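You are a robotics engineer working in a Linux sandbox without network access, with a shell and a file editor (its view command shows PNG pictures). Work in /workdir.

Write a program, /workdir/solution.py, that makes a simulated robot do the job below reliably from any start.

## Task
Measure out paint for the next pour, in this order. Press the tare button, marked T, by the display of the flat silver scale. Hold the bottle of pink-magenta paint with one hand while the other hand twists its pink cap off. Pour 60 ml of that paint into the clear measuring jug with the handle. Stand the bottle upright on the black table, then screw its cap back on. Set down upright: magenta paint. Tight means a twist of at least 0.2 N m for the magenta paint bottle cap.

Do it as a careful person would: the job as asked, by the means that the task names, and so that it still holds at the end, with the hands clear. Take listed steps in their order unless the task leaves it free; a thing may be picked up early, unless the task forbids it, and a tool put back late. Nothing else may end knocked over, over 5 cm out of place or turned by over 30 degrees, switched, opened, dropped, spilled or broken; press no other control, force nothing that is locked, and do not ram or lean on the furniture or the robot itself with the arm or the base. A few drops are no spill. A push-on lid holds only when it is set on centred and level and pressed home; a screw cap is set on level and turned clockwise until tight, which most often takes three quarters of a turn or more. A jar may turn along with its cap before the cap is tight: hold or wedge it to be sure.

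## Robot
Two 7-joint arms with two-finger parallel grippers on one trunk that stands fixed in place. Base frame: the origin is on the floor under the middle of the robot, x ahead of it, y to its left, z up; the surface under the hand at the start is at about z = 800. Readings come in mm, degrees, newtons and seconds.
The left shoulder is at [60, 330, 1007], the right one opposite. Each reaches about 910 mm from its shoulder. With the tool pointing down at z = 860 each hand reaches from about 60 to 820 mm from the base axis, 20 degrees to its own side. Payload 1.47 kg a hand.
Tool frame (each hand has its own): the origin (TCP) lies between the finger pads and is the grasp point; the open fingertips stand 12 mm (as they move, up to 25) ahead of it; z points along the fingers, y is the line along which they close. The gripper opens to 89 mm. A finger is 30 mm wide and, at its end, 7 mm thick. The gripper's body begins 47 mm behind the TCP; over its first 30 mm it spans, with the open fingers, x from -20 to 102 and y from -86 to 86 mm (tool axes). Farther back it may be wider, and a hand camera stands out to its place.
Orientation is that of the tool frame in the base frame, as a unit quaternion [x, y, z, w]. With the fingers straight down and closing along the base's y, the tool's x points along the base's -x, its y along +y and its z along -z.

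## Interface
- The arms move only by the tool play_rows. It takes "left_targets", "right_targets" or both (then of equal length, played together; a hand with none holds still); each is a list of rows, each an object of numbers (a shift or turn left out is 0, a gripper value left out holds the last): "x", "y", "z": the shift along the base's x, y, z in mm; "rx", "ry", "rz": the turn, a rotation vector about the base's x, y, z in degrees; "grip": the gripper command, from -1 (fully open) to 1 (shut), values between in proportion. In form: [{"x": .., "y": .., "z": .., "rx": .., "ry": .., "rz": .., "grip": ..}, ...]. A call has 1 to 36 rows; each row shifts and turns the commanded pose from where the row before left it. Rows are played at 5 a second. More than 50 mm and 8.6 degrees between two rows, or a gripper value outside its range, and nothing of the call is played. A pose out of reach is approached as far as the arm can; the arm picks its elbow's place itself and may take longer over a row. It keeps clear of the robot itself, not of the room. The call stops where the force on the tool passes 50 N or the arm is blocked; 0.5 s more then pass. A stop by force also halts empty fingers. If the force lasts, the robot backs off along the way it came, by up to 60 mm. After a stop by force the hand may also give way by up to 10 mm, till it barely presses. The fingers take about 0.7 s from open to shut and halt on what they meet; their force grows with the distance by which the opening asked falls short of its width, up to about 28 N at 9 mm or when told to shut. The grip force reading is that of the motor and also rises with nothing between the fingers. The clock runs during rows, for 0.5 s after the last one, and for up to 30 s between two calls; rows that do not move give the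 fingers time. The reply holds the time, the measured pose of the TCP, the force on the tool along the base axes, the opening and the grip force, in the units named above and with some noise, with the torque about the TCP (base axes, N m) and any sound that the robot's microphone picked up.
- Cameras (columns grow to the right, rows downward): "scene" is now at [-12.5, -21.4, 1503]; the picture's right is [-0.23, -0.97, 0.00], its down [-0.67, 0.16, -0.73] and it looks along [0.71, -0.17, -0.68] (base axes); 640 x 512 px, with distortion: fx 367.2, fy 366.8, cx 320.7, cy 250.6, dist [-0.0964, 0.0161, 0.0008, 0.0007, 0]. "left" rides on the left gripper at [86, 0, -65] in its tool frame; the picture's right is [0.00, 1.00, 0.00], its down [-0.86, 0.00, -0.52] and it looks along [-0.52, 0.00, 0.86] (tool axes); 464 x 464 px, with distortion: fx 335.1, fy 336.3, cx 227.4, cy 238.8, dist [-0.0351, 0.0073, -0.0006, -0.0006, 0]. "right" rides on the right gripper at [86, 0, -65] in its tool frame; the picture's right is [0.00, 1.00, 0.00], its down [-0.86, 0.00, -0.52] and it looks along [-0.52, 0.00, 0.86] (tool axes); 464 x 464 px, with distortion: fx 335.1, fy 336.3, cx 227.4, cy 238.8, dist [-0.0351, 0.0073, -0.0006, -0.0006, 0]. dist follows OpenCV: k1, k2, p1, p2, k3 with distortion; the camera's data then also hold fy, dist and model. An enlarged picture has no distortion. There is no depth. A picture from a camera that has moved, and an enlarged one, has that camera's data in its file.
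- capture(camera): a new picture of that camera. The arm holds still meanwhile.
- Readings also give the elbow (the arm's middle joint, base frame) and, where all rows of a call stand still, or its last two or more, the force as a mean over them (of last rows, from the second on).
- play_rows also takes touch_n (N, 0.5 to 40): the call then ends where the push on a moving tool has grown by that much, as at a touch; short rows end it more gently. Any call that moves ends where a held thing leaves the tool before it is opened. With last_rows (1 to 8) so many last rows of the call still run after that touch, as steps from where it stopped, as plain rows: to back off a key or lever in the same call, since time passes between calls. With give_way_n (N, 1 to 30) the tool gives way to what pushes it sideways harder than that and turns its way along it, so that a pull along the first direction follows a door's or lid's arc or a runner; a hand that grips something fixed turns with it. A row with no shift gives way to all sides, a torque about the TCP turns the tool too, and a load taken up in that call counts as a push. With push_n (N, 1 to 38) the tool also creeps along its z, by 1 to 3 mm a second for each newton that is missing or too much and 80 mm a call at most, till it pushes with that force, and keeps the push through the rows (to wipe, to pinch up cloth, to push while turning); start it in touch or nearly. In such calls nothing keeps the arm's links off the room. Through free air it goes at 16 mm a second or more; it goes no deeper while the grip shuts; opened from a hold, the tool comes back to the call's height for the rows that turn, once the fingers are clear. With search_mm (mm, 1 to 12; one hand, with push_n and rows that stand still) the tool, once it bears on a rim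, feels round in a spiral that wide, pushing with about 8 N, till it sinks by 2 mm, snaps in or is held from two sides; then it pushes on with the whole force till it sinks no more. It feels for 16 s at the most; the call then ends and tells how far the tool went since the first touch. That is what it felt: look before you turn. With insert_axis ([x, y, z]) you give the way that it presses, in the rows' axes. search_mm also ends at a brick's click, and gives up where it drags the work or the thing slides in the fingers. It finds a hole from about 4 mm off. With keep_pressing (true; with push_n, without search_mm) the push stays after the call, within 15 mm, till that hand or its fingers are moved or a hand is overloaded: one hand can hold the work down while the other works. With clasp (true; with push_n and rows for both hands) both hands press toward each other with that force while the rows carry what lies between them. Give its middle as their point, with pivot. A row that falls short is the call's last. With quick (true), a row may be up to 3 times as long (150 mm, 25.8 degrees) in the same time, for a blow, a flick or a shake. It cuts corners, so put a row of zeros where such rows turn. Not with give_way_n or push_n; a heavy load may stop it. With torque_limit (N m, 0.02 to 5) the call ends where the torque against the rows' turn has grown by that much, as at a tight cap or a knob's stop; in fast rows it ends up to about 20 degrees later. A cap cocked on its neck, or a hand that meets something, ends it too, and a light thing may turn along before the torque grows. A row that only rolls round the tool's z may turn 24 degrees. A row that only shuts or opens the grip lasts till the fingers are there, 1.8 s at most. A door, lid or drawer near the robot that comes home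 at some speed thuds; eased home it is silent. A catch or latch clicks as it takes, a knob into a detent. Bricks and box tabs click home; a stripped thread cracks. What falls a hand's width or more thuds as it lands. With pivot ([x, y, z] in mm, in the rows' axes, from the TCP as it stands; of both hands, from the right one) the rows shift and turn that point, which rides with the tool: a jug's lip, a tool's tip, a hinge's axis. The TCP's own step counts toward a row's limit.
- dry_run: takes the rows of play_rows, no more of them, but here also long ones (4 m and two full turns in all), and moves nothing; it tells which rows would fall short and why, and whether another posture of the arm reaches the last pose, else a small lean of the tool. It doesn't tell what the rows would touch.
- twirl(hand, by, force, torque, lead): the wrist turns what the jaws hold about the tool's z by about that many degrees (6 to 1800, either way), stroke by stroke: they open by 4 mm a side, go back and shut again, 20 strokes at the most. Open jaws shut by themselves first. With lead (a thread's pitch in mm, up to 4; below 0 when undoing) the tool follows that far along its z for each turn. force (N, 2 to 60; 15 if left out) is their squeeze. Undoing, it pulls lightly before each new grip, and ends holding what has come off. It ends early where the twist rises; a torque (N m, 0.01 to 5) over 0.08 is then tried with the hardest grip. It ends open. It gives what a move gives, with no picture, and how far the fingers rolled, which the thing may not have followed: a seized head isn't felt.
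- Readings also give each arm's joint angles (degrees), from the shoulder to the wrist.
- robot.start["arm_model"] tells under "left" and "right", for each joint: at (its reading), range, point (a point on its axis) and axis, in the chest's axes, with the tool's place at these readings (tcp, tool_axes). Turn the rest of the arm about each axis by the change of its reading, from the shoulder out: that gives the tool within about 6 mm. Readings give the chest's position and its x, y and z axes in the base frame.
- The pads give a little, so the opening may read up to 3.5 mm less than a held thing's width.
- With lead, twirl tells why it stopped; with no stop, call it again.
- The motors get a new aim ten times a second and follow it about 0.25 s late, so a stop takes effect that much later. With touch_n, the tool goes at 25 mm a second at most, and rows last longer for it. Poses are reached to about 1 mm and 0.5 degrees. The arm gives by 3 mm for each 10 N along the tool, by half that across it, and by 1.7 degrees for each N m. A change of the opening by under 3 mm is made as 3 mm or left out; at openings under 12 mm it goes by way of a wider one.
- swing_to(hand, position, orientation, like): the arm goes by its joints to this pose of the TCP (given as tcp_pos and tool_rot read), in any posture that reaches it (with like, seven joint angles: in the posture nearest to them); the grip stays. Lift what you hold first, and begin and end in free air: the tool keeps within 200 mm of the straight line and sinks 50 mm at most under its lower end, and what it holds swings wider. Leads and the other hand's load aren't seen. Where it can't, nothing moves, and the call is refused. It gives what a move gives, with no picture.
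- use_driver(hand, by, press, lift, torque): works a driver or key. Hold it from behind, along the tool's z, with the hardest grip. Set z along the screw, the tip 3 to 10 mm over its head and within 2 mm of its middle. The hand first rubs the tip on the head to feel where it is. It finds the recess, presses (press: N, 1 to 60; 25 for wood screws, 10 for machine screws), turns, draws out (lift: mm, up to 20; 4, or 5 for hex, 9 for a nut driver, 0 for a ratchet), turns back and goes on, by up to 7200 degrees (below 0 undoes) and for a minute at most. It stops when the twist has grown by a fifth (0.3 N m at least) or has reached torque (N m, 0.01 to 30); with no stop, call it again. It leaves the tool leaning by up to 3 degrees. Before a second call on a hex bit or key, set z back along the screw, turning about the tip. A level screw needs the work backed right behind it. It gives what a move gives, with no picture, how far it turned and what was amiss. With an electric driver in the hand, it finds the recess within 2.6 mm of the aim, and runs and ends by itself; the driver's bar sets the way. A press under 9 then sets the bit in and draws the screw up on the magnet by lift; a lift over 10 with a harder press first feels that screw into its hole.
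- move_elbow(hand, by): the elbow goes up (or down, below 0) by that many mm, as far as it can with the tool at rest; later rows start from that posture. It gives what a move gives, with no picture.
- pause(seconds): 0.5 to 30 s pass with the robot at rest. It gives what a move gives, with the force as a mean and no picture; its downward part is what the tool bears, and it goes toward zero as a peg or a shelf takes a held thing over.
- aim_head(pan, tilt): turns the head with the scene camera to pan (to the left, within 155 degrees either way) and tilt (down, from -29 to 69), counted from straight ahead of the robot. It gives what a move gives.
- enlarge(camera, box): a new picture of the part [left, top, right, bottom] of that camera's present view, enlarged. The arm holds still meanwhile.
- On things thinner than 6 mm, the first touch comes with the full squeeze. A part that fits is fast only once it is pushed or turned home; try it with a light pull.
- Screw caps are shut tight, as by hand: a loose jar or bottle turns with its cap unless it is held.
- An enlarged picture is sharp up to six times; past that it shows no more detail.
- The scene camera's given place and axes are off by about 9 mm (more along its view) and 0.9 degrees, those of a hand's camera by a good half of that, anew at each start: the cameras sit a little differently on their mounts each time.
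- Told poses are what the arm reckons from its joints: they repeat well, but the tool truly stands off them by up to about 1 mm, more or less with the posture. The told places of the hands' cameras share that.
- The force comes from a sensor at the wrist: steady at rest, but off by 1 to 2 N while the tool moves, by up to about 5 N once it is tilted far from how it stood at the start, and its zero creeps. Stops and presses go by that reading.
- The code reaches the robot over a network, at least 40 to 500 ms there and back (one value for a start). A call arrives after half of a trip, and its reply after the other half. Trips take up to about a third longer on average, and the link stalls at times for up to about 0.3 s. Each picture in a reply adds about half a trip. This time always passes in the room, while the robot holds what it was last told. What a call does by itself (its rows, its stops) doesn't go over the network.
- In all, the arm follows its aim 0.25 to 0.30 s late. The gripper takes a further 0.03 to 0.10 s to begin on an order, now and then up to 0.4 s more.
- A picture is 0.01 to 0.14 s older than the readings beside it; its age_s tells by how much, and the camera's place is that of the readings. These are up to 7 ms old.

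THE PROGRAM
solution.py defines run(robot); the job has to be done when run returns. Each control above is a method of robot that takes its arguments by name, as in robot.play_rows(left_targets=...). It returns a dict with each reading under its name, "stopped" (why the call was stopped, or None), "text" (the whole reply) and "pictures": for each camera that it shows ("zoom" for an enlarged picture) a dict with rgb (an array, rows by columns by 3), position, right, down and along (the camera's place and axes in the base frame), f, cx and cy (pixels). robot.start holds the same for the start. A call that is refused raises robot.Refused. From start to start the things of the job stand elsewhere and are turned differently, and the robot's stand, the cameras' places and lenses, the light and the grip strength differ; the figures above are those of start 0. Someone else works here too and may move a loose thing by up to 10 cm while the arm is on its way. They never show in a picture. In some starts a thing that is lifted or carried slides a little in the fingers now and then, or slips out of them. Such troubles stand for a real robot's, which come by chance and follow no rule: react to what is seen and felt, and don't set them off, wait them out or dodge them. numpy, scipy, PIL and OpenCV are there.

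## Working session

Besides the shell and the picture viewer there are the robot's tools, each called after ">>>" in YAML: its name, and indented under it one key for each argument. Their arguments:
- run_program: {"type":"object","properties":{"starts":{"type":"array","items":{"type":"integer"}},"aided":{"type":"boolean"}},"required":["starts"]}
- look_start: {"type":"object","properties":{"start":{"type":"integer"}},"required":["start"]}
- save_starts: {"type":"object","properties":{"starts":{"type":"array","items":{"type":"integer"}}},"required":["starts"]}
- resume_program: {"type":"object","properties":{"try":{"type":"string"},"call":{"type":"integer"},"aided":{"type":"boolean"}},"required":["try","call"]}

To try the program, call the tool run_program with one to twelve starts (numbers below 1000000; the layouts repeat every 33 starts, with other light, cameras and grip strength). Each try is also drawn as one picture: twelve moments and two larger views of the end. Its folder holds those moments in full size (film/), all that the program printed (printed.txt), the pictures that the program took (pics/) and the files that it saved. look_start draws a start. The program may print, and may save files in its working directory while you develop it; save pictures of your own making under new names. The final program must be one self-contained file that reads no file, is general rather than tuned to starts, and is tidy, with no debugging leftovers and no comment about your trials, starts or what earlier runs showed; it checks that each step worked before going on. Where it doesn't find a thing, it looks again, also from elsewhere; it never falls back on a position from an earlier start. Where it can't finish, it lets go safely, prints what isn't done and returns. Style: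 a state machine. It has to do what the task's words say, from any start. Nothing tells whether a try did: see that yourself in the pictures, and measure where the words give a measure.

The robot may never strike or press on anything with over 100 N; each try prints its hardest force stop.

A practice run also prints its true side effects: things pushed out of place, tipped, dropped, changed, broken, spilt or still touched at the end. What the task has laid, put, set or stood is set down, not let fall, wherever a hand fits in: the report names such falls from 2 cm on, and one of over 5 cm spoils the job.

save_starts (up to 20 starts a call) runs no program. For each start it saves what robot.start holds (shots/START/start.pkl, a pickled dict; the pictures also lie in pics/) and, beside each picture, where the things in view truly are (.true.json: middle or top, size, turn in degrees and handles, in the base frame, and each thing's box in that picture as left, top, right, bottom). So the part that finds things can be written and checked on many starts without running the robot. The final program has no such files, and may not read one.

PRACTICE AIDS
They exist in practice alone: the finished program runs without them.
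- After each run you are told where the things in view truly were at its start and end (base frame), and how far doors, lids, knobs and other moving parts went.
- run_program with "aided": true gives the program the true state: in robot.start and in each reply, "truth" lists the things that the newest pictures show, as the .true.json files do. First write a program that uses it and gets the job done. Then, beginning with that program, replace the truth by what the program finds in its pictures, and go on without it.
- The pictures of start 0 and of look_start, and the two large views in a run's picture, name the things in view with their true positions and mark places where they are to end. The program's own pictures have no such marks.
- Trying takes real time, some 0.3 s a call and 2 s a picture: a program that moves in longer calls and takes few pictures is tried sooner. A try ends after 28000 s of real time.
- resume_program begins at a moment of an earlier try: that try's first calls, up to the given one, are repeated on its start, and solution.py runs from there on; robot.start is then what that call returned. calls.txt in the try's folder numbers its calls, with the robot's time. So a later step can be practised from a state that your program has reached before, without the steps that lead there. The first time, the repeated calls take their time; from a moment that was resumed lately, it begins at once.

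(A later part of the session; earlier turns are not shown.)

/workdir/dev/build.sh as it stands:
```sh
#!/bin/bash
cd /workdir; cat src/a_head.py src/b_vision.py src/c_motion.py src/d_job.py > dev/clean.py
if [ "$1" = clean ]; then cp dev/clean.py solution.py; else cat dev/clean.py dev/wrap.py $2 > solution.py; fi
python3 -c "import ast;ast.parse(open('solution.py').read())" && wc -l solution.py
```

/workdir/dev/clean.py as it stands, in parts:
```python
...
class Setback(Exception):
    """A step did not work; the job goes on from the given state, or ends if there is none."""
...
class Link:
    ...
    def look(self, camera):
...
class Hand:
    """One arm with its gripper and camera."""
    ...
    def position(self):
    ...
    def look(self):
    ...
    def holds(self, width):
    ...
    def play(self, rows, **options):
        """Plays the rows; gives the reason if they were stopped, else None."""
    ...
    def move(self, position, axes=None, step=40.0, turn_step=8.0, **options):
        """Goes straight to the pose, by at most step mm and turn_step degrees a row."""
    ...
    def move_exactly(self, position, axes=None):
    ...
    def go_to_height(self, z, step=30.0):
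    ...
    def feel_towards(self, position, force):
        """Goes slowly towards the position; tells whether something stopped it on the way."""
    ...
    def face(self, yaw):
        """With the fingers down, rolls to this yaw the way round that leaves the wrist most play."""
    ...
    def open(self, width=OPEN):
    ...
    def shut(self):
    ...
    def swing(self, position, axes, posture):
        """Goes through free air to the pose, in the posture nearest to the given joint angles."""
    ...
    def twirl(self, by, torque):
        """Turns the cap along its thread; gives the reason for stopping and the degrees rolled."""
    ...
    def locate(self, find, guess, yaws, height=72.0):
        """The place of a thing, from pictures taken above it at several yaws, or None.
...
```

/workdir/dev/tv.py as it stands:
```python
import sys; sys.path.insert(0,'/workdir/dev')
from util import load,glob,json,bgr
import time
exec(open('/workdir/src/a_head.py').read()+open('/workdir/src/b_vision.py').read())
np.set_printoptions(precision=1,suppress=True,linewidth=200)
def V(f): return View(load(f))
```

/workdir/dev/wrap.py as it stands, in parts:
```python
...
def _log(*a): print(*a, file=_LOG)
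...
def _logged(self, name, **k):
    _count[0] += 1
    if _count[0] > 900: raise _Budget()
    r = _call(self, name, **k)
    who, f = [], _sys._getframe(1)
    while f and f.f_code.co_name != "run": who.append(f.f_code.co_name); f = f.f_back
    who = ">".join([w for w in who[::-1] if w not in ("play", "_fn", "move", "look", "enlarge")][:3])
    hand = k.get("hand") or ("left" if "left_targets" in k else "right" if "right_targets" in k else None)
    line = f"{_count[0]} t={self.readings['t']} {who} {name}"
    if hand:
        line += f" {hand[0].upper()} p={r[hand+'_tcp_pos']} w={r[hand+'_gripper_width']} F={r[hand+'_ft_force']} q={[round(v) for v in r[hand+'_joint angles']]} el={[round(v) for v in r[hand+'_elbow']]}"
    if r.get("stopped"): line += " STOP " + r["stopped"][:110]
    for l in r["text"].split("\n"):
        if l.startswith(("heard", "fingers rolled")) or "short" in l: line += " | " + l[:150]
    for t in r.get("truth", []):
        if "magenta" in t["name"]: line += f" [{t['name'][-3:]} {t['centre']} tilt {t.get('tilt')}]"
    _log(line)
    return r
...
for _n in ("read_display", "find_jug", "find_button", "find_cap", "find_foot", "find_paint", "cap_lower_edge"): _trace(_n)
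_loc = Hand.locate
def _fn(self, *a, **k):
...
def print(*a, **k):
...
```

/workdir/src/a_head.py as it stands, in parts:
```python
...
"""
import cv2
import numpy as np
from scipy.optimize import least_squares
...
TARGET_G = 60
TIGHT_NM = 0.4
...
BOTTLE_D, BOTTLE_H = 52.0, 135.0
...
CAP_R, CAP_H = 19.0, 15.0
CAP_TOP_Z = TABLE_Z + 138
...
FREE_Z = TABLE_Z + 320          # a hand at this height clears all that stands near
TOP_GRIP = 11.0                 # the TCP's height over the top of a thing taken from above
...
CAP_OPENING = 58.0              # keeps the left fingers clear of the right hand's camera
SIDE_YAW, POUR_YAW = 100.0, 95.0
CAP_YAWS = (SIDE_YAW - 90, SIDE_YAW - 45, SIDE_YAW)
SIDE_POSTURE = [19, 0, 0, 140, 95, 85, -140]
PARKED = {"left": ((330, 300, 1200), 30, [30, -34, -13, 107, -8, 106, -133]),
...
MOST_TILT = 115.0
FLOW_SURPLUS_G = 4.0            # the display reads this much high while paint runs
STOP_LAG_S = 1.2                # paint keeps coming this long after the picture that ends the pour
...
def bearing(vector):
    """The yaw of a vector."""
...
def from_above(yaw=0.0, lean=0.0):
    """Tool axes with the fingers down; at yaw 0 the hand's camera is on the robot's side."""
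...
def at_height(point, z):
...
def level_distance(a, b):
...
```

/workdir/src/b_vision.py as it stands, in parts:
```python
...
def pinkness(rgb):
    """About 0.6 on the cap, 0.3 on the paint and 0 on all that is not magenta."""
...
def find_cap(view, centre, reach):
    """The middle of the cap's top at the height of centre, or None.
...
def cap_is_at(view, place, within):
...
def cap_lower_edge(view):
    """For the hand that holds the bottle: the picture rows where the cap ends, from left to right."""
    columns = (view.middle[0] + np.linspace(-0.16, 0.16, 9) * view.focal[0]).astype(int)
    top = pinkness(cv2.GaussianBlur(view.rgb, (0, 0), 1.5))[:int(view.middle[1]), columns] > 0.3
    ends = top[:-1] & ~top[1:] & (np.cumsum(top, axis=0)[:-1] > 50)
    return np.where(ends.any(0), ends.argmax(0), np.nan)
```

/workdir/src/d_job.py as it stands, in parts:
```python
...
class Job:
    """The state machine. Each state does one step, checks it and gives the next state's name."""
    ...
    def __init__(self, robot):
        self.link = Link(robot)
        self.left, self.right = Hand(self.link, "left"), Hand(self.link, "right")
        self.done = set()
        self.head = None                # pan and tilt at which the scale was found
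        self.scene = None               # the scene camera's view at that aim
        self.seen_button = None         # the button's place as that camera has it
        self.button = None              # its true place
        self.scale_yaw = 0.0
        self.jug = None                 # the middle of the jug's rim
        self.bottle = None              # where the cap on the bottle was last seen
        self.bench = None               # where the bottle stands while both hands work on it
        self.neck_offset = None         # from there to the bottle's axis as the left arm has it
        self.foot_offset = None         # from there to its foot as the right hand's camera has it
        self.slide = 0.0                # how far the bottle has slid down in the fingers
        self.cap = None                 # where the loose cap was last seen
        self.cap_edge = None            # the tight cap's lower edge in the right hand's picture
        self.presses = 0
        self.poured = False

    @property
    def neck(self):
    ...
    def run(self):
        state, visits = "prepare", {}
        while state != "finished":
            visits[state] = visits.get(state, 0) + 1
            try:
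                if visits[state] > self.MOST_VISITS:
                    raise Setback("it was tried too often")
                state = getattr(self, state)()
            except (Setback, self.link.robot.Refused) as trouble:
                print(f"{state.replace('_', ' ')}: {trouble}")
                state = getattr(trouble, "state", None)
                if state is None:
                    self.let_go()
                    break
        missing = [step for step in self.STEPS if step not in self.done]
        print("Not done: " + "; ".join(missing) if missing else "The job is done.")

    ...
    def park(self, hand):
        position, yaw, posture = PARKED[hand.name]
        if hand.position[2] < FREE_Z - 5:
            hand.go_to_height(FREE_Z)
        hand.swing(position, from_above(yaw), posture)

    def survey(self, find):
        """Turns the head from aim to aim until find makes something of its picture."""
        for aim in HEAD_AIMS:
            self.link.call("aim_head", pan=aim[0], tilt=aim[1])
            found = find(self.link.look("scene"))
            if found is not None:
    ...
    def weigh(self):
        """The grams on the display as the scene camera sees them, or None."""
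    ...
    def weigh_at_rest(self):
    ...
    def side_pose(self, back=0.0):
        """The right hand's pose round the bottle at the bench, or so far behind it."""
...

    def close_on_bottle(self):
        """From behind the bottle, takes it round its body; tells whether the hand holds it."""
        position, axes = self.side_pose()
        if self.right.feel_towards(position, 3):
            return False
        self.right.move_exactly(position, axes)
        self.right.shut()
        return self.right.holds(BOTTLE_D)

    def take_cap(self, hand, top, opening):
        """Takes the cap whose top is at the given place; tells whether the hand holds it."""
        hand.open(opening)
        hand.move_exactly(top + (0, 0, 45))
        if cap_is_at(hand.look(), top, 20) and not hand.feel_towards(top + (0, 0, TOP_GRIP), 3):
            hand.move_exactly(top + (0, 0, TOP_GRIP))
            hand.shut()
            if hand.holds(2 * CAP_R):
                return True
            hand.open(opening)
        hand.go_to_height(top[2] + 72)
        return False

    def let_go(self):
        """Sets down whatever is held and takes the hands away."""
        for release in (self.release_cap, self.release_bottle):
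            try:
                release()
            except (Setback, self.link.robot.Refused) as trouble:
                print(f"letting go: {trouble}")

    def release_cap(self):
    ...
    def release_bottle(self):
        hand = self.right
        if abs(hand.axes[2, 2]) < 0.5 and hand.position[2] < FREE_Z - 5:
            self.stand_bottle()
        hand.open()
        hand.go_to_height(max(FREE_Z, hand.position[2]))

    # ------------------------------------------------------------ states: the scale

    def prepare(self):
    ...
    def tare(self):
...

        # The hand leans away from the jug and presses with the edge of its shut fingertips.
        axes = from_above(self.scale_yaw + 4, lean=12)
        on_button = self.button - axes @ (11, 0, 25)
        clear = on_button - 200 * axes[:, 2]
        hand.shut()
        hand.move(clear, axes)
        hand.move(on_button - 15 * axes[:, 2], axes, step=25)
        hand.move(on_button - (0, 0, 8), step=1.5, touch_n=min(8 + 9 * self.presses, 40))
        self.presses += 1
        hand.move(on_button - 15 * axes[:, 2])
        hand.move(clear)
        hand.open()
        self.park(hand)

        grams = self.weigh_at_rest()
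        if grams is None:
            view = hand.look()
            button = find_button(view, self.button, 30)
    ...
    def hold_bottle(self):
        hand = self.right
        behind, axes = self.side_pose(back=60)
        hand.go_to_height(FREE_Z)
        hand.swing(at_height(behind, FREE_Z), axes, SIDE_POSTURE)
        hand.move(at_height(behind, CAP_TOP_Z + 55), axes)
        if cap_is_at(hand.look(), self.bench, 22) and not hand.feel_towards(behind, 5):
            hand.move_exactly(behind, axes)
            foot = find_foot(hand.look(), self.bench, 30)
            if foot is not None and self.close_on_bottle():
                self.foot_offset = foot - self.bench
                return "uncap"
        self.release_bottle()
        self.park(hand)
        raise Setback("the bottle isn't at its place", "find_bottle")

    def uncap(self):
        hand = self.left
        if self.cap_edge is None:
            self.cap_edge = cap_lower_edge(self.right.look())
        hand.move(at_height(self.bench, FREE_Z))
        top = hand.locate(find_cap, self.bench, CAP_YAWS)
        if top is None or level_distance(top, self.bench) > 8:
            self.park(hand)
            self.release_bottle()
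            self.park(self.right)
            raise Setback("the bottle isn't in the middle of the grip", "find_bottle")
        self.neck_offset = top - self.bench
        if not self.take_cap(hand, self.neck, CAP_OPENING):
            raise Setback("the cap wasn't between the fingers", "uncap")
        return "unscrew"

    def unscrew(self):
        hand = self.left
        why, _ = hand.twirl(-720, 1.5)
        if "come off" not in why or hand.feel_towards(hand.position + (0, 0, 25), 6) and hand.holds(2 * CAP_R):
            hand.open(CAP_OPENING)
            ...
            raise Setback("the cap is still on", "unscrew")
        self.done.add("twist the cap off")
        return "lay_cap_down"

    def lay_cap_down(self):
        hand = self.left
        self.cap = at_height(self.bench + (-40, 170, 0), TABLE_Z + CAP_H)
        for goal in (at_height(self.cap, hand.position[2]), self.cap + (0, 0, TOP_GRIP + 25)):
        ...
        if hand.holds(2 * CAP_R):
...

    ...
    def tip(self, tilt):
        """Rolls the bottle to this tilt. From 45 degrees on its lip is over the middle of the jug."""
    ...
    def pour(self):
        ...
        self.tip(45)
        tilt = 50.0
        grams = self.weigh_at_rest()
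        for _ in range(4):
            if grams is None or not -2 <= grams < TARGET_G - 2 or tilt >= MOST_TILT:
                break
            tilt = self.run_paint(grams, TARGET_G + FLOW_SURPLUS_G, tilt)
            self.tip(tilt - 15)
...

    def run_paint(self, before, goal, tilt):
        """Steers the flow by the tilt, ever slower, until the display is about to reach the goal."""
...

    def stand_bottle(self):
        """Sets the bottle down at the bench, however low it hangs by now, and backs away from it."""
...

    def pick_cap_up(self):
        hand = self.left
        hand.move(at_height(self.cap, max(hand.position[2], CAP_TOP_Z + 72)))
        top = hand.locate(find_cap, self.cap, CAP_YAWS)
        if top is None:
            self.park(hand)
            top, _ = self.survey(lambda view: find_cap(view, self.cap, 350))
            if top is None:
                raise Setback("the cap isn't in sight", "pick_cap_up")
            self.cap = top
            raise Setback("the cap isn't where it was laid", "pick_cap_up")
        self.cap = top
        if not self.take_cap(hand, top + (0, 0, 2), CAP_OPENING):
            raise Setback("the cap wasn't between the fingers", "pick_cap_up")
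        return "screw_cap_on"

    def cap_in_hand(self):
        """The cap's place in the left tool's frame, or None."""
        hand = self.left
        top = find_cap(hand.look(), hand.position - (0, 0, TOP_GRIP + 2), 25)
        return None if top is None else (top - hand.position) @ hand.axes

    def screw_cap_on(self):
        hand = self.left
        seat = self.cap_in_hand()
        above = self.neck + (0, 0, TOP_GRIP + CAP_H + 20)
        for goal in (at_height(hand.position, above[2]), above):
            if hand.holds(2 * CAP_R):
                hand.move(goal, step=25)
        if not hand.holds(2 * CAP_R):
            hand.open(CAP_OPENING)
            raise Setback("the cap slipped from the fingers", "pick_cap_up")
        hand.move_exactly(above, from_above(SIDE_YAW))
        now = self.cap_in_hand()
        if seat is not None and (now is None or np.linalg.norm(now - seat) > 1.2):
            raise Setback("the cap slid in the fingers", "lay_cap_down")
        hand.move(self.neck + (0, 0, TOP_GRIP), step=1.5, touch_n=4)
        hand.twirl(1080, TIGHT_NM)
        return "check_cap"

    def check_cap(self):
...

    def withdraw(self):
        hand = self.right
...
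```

View /workdir/dev/m.jpg

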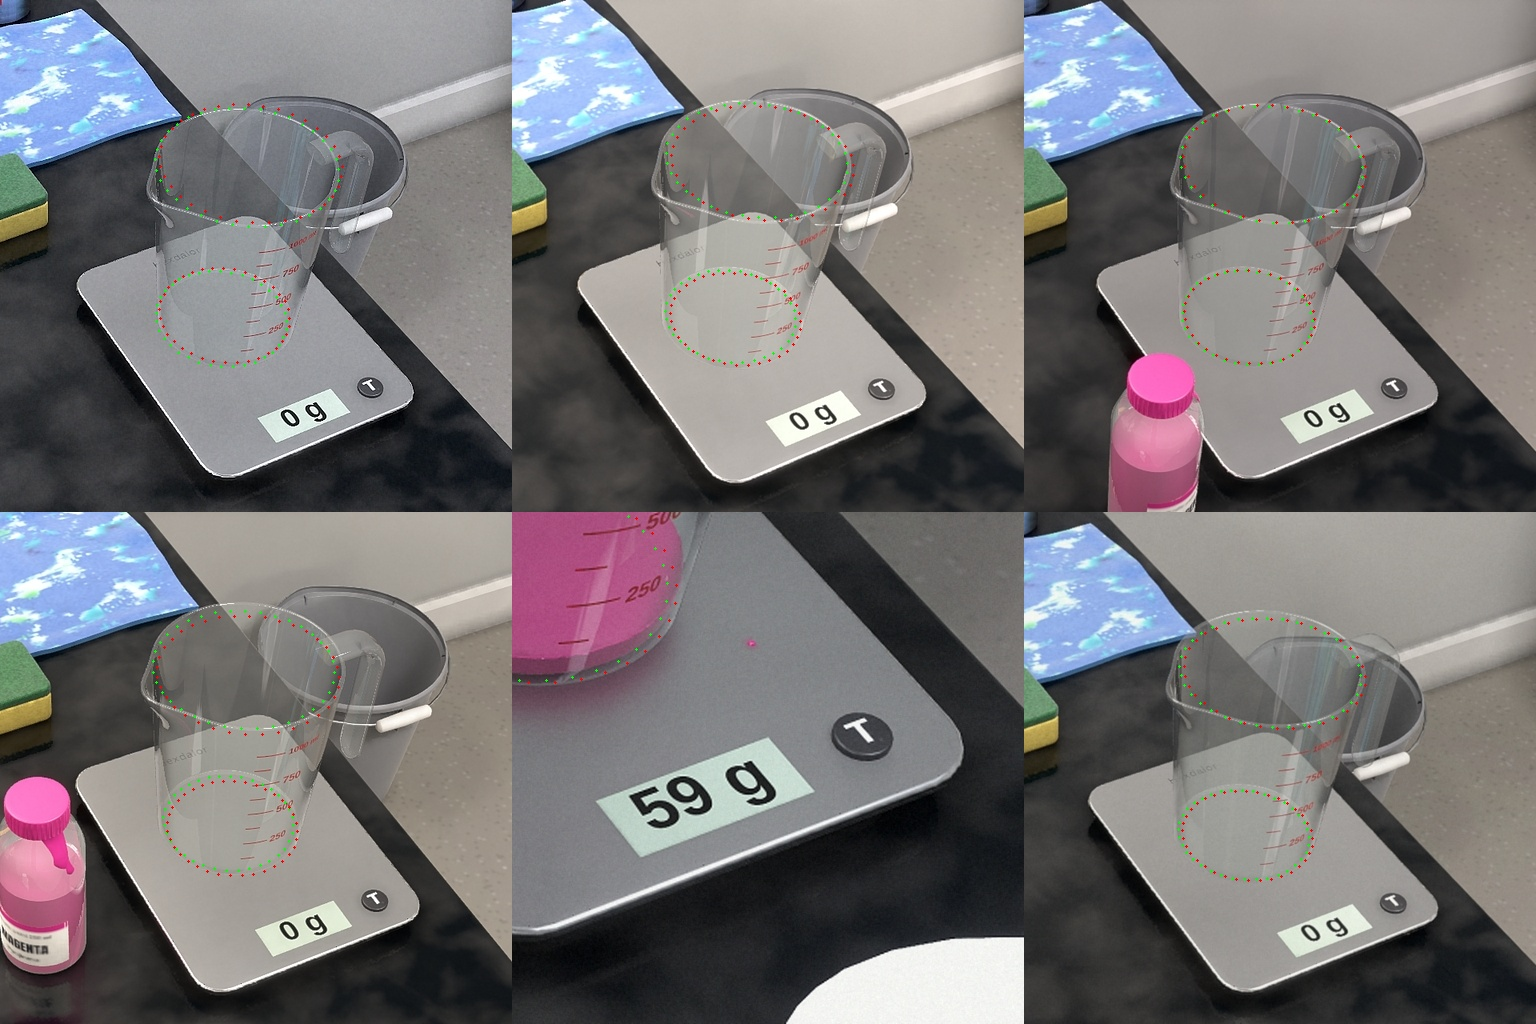

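```bash
cd /workdir; python3 - <<'E'
p='src/d_job.py'; s=open(p).read()
def rep(a,b,n=1):
    global s
    assert s.count(a)>=1,a
    s=s.replace(a,b)
def between(a,b,new):
    global s
    i=s.index(a); j=s.index(b,i)
    s=s[:i]+new+s[j:]
rep('''        self.presses = 0
        self.poured = False
''','''        self.poured = False
''')
rep('''        self.done = set()
''','''        self.done = set()
        self.visits = Counter()
''')
rep('''        state, visits = "prepare", {}
''','''        state = "prepare"
''')
rep("            visits[state] = visits.get(state, 0) + 1\n","            self.visits[state] += 1\n")
rep("if visits[state] >","if self.visits[state] >")
rep('''touch_n=min(8 + 9 * self.presses, 40))
        self.presses += 1
''','''touch_n=min(9 * self.visits["tare"], 40))
''')
rep('''    def close_on_bottle(self):''','''    def come_behind_bottle(self):
        """Brings the right hand, turned level, to a place behind and above the bottle."""
        behind, axes = self.side_pose(back=60)
        self.right.go_to_height(FREE_Z)
        self.right.swing(at_height(behind, FREE_Z), axes, SIDE_POSTURE)
        self.right.move(at_height(behind, CAP_TOP_Z + 55), axes)

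    def close_on_bottle(self):''')
between("    def take_cap","    def let_go",'''    def take_cap(self, hand, top, opening):
        """From above, takes the cap whose top is at the given place; tells whether the hand holds it."""
        start, grip = hand.position, top + (0, 0, TOP_GRIP)
        hand.open(opening)
        hand.move(at_height(top, start[2]))
        if (not hand.feel_towards(top + (0, 0, 45), 3) and cap_is_at(hand.look(), top, 20)
                and not hand.feel_towards(grip, 3)):
            hand.move_exactly(grip)
            hand.shut()
            if hand.holds(2 * CAP_R):
                return True
            hand.open(opening)
        hand.go_to_height(start[2])
        return False

    def cap_sits(self, highest):
        """Whether the right hand sees the cap on the neck, at most so much higher than when it was tight."""
        rise = (self.cap_edge - cap_lower_edge(self.right.look())) / CAP_EDGE_PX_PER_MM
        return np.mean((rise > -2) & (rise < highest)) > 0.4

''')
rep('''        behind, axes = self.side_pose(back=60)
        hand.go_to_height(FREE_Z)
        hand.swing(at_height(behind, FREE_Z), axes, SIDE_POSTURE)
        hand.move(at_height(behind, CAP_TOP_Z + 55), axes)
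        if cap_is_at''','''        behind, axes = self.side_pose(back=60)
        self.come_behind_bottle()
        if cap_is_at''')
rep('''                self.foot_offset = foot - self.bench
''','''                self.foot_offset = foot - self.bench
                self.cap_edge = cap_lower_edge(hand.look())
''')
rep('''        if self.cap_edge is None:
            self.cap_edge = cap_lower_edge(self.right.look())
''','')
rep('''        self.done.add("twist the cap off")
        return "lay_cap_down"
''','''        return "lay_cap_down"
''')
rep("self.bench + (-40, 170, 0)","self.bench + (-30, 200, 0)")
rep('''        hand.go_to_height(FREE_Z)
        return "pick_cap_up" if self.poured else "carry_to_jug"
''','''        hand.go_to_height(FREE_Z)
        if not self.right.holds(BOTTLE_D):
            return "regrip_bottle"
        if self.cap_sits(16):
            raise Setback("the cap is still on the neck", "uncap")
        self.done.add("twist the cap off")
        return "pick_cap_up" if self.poured else "carry_to_jug"
''')
between("    def run_paint","    def stand_bottle",'''    def run_paint(self, before, tilt):
        """Steers the flow by the tilt, ever slower, until the amount is nearly reached or the flow breaks off."""
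        times, weights = [], []
        for _ in range(120):
            self.tip(tilt)
            grams = self.weigh()
            if grams is None or weights and grams < weights[-1] - 1:
                break
            times.append(self.link.readings["t"])
            weights.append(grams)
            missing = TARGET_G + FLOW_SURPLUS_G - grams
            if grams <= before or len(weights) < 2:
                step = np.clip((TARGET_G - before) / 30, 0.4, 2.0)
            else:
                back = min(len(times), 3 if missing < 20 else 2)
                rate = max(0.0, (grams - weights[-back]) / (times[-1] - times[-back]))
                if missing <= rate * (STOP_LAG_S + (times[-1] - times[-2]) / 2):
                    break
                step = np.clip(np.sqrt(np.clip(missing / 5, 1.1, 5)) - np.sqrt(rate), -2, 1.5)
            if tilt >= MOST_TILT and weights[-6:] == [grams] * 6:
                break
            tilt = min(tilt + float(step), MOST_TILT)
        return tilt

''')
rep("self.run_paint(grams, TARGET_G + FLOW_SURPLUS_G, tilt)","self.run_paint(grams, tilt)")
rep('''        tilt = 50.0
        grams = self.weigh_at_rest()
        for _ in range(4):''','''        tilt = 50.0
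        grams = self.weigh_at_rest()
        for _ in range(6):''')
rep('''        hand = self.right
        for _ in range(5):
            hand.move_exactly(*self.side_pose(back=60))''','''        hand = self.right
        if hand.position[2] > FREE_Z - 5:
            self.come_behind_bottle()
        if hand.feel_towards(self.side_pose(back=60)[0], 5):
            hand.go_to_height(FREE_Z)
            raise Setback("something is in the hand's way", "regrip_bottle")
        for _ in range(5):
            hand.move_exactly(*self.side_pose(back=60))''')
between("    def pick_cap_up","    def withdraw",'''    def pick_cap_up(self):
        hand = self.left
        hand.move(at_height(self.cap, max(hand.position[2], CAP_TOP_Z + 72)))
        top = hand.locate(find_cap, self.cap, CAP_YAWS, height=CAP_TOP_Z + 10 - self.cap[2])
        if top is None:
            raise Setback("the cap isn't where it was seen last", "look_for_cap")
        self.cap = top
        if level_distance(top, self.bench) < 160:
            hand.face(bearing(self.bench - top))        # turns the hand's camera away from the bottle
        if not self.take_cap(hand, top + (0, 0, 1), CAP_OPENING):
            raise Setback("the cap wasn't between the fingers", "look_for_cap")
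        hand.go_to_height(CAP_TOP_Z + TOP_GRIP + CAP_H + 20, step=25)
        if not hand.holds(2 * CAP_R):
            hand.open(CAP_OPENING)
            raise Setback("the cap slipped from the fingers", "pick_cap_up")
        return "set_cap_on" if self.right.holds(BOTTLE_D) else "lay_cap_down"

    def look_for_cap(self):
        """Takes both hands out of the way, as the cap may lie under one of them."""
        self.park(self.left)
        self.release_bottle()
        self.park(self.right)
        top, _ = self.survey(lambda view: find_cap(view, self.cap, 400))
        if top is None:
            raise Setback("the cap isn't in sight", "look_for_cap")
        self.cap = top
        return "pick_cap_up"

    def set_cap_on(self):
        """Lowers the cap onto the rim and feels round until it sinks over the neck."""
        hand = self.left
        above = self.neck + (0, 0, TOP_GRIP + CAP_H + 20)
        hand.face(SIDE_YAW)
        hand.move(above, from_above(SIDE_YAW), step=25)
        if not hand.holds(2 * CAP_R):
            hand.open(CAP_OPENING)
            raise Setback("the cap slipped from the fingers", "pick_cap_up")
        hand.move_exactly(above)
        hand.move(self.neck + (0, 0, TOP_GRIP), step=1.5, touch_n=4)
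        hand.play([{}] * 3, push_n=8, search_mm=4 + self.visits["set_cap_on"])
        if not self.cap_sits(6.5):
            hand.move(above, step=10)
            raise Setback("the cap didn't sink over the neck", "lay_cap_down")
        return "screw_cap_on"

    def screw_cap_on(self):
        hand = self.left
        why, _ = hand.twirl(720, TIGHT_NM)
        if "torque" in why:
            return "check_cap"
        hand.open(CAP_OPENING)
        hand.move_exactly(self.neck + (0, 0, TOP_GRIP))
        if self.cap_sits(16):
            raise Setback("the cap isn't tight yet", "screw_cap_on")
        hand.go_to_height(CAP_TOP_Z + 72)
        raise Setback("the cap isn't on the neck", "look_for_cap")

    def check_cap(self):
        """Gripped afresh, the cap must not turn any further, and it has to sit as low as at first."""
        hand = self.left
        hand.open(CAP_OPENING)
        hand.move_exactly(self.neck + (0, 0, TOP_GRIP))
        why, rolled = hand.twirl(180, TIGHT_NM)
        if "torque" not in why or rolled > 60:
            raise Setback("the cap still turns", "screw_cap_on")
        hand.open(CAP_OPENING)
        if self.cap_sits(2):
            self.done.add("screw the cap back on")
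        elif self.visits["check_cap"] < 3:
            raise Setback("the cap is tight but not fully down", "unscrew")
        return "withdraw"

''')
open(p,'w').write(s)
p='src/a_head.py'; s=open(p).read()
rep("import cv2\n","from collections import Counter\n\nimport cv2\n")
rep("SIDE_POSTURE =","CAP_EDGE_PX_PER_MM = 8.0         # in the picture of the hand that holds the bottle\nSIDE_POSTURE =")
open(p,'w').write(s)
p='src/b_vision.py'; s=open(p).read()
rep("np.linspace(-0.16, 0.16, 9)","np.linspace(-0.24, 0.24, 17)")
rep("    top = pinkness(cv2.GaussianBlur(view.rgb, (0, 0), 1.5))[:int(view.middle[1]), columns] > 0.3\n    ends = top[:-1] & ~top[1:] & (np.cumsum(top, axis=0)[:-1] > 50)",
    "    top = pinkness(cv2.GaussianBlur(view.rgb, (0, 0), 1.0))[:int(0.65 * view.size[1]), columns] > 0.35\n    ends = top[:-1] & ~top[1:] & (np.cumsum(top, axis=0)[:-1] > 25)")
open(p,'w').write(s)
p='dev/wrap.py'; s=open(p).read()
rep('''_loc = Hand.locate''','''_tip = Job.tip
def _fn(self, tilt):
    _log(f"      TILT {tilt:.1f}"); return _tip(self, tilt)
Job.tip = _fn
_loc = Hand.locate''')
rep('''("heard", "fingers rolled")''','''("heard", "fingers rolled", "the left tool went")''')
open(p,'w').write(s)
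E
cd dev; cat > t7.py <<'E'
from tv import *
def tcp_of(v):
    C=np.array([[0,1,0],[-0.857,0,-0.515],[-0.515,0,0.857]])
    axes=v.axes.T@C
    return v.origin-axes@np.array([86,0,-65]),axes
for f in sorted(glob.glob('/workdir/runs/01[67]_start*/pics/*_right.png')):
    v=V(f); t,a=tcp_of(v)
    if abs(v.origin[2]-944)<3 and a[2,0]>0.99 and 'start2' not in f and (t[0]<375 or 415<t[0]<423): print(f[14:],cap_lower_edge(v))
E
python3 t7.py; cd ..; dev/build.sh dev
```

```text
016_start0/pics/086_right.png [200. 202. 203. 204. 205. 205. 204. 204. 203. 202. 200. 198. 196. 192. 187. 180. 145.]
016_start0/pics/114_right.png [nan nan nan nan nan nan nan nan nan nan nan nan nan nan nan nan nan]
016_start0/pics/275_right.png [198. 200. 201. 203. 203. 203. 203. 202. 201. 200. 199. 196. 194. 190. 185. 179. 142.]
016_start1/pics/083_right.png [161. 164. 167. 168. 169. 170. 171. 171. 171. 171. 171. 171. 170. 169. 168. 166. 164.]
016_start1/pics/114_right.png [nan nan nan nan nan nan nan nan nan nan nan nan nan nan nan nan nan]
016_start10/pics/086_right.png [193. 200. 204. 208. 210. 211. 212. 213. 213. 213. 213. 212. 210. 209. 205. 202. 197.]
016_start10/pics/118_right.png [nan nan nan nan nan nan nan nan nan nan nan nan nan nan nan nan nan]
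016_start10/pics/302_right.png [194. 201. 205. 208. 210. 212. 213. 214. 214. 214. 213. 212. 210. 209. 206. 202. 197.]
016_start3/pics/093_right.png [121. 132. 136. 139. 141. 144. 145. 146. 146. 147. 147. 148. 148. 147. 147. 146. 145.]
016_start3/pics/123_right.png [ nan  nan  nan  nan  nan 175.  nan  nan  nan  nan  nan  nan  nan 211.  nan  nan  nan]
016_start6/pics/088_right.png [185. 189. 191. 193. 194. 195. 196. 196. 196. 196. 196. 195. 194. 193. 191. 189. 186.]
016_start6/pics/122_right.png [nan nan nan nan nan nan nan nan nan nan nan nan nan nan nan nan nan]
016_start6/pics/309_right.png [182. 185. 187. 189. 191. 192. 193. 193. 193. 193. 192. 192. 191. 190. 188. 186. 183.]
017_start3/pics/277_right.png [ nan  nan  nan  nan  nan 287.  nan  nan  nan  nan  nan 272. 236. 203.  nan  nan  nan]
017_start3/pics/279_right.png [nan 49. 50. 50. 51. 51. 51. 51. 51. 52. 52. 52. 52. 52. 52. 52. 53.]
017_start3/pics/281_right.png [ nan 113. 116. 119. 120. 122. 123. 123. 124. 124. 125. 125. 125. 125. 124. 124. 124.]
017_start3/pics/284_right.png [125. 135. 139. 142. 144. 146. 147. 148. 149. 150. 150. 150. 150. 150. 149. 148. 148.]
1074 solution.py
```

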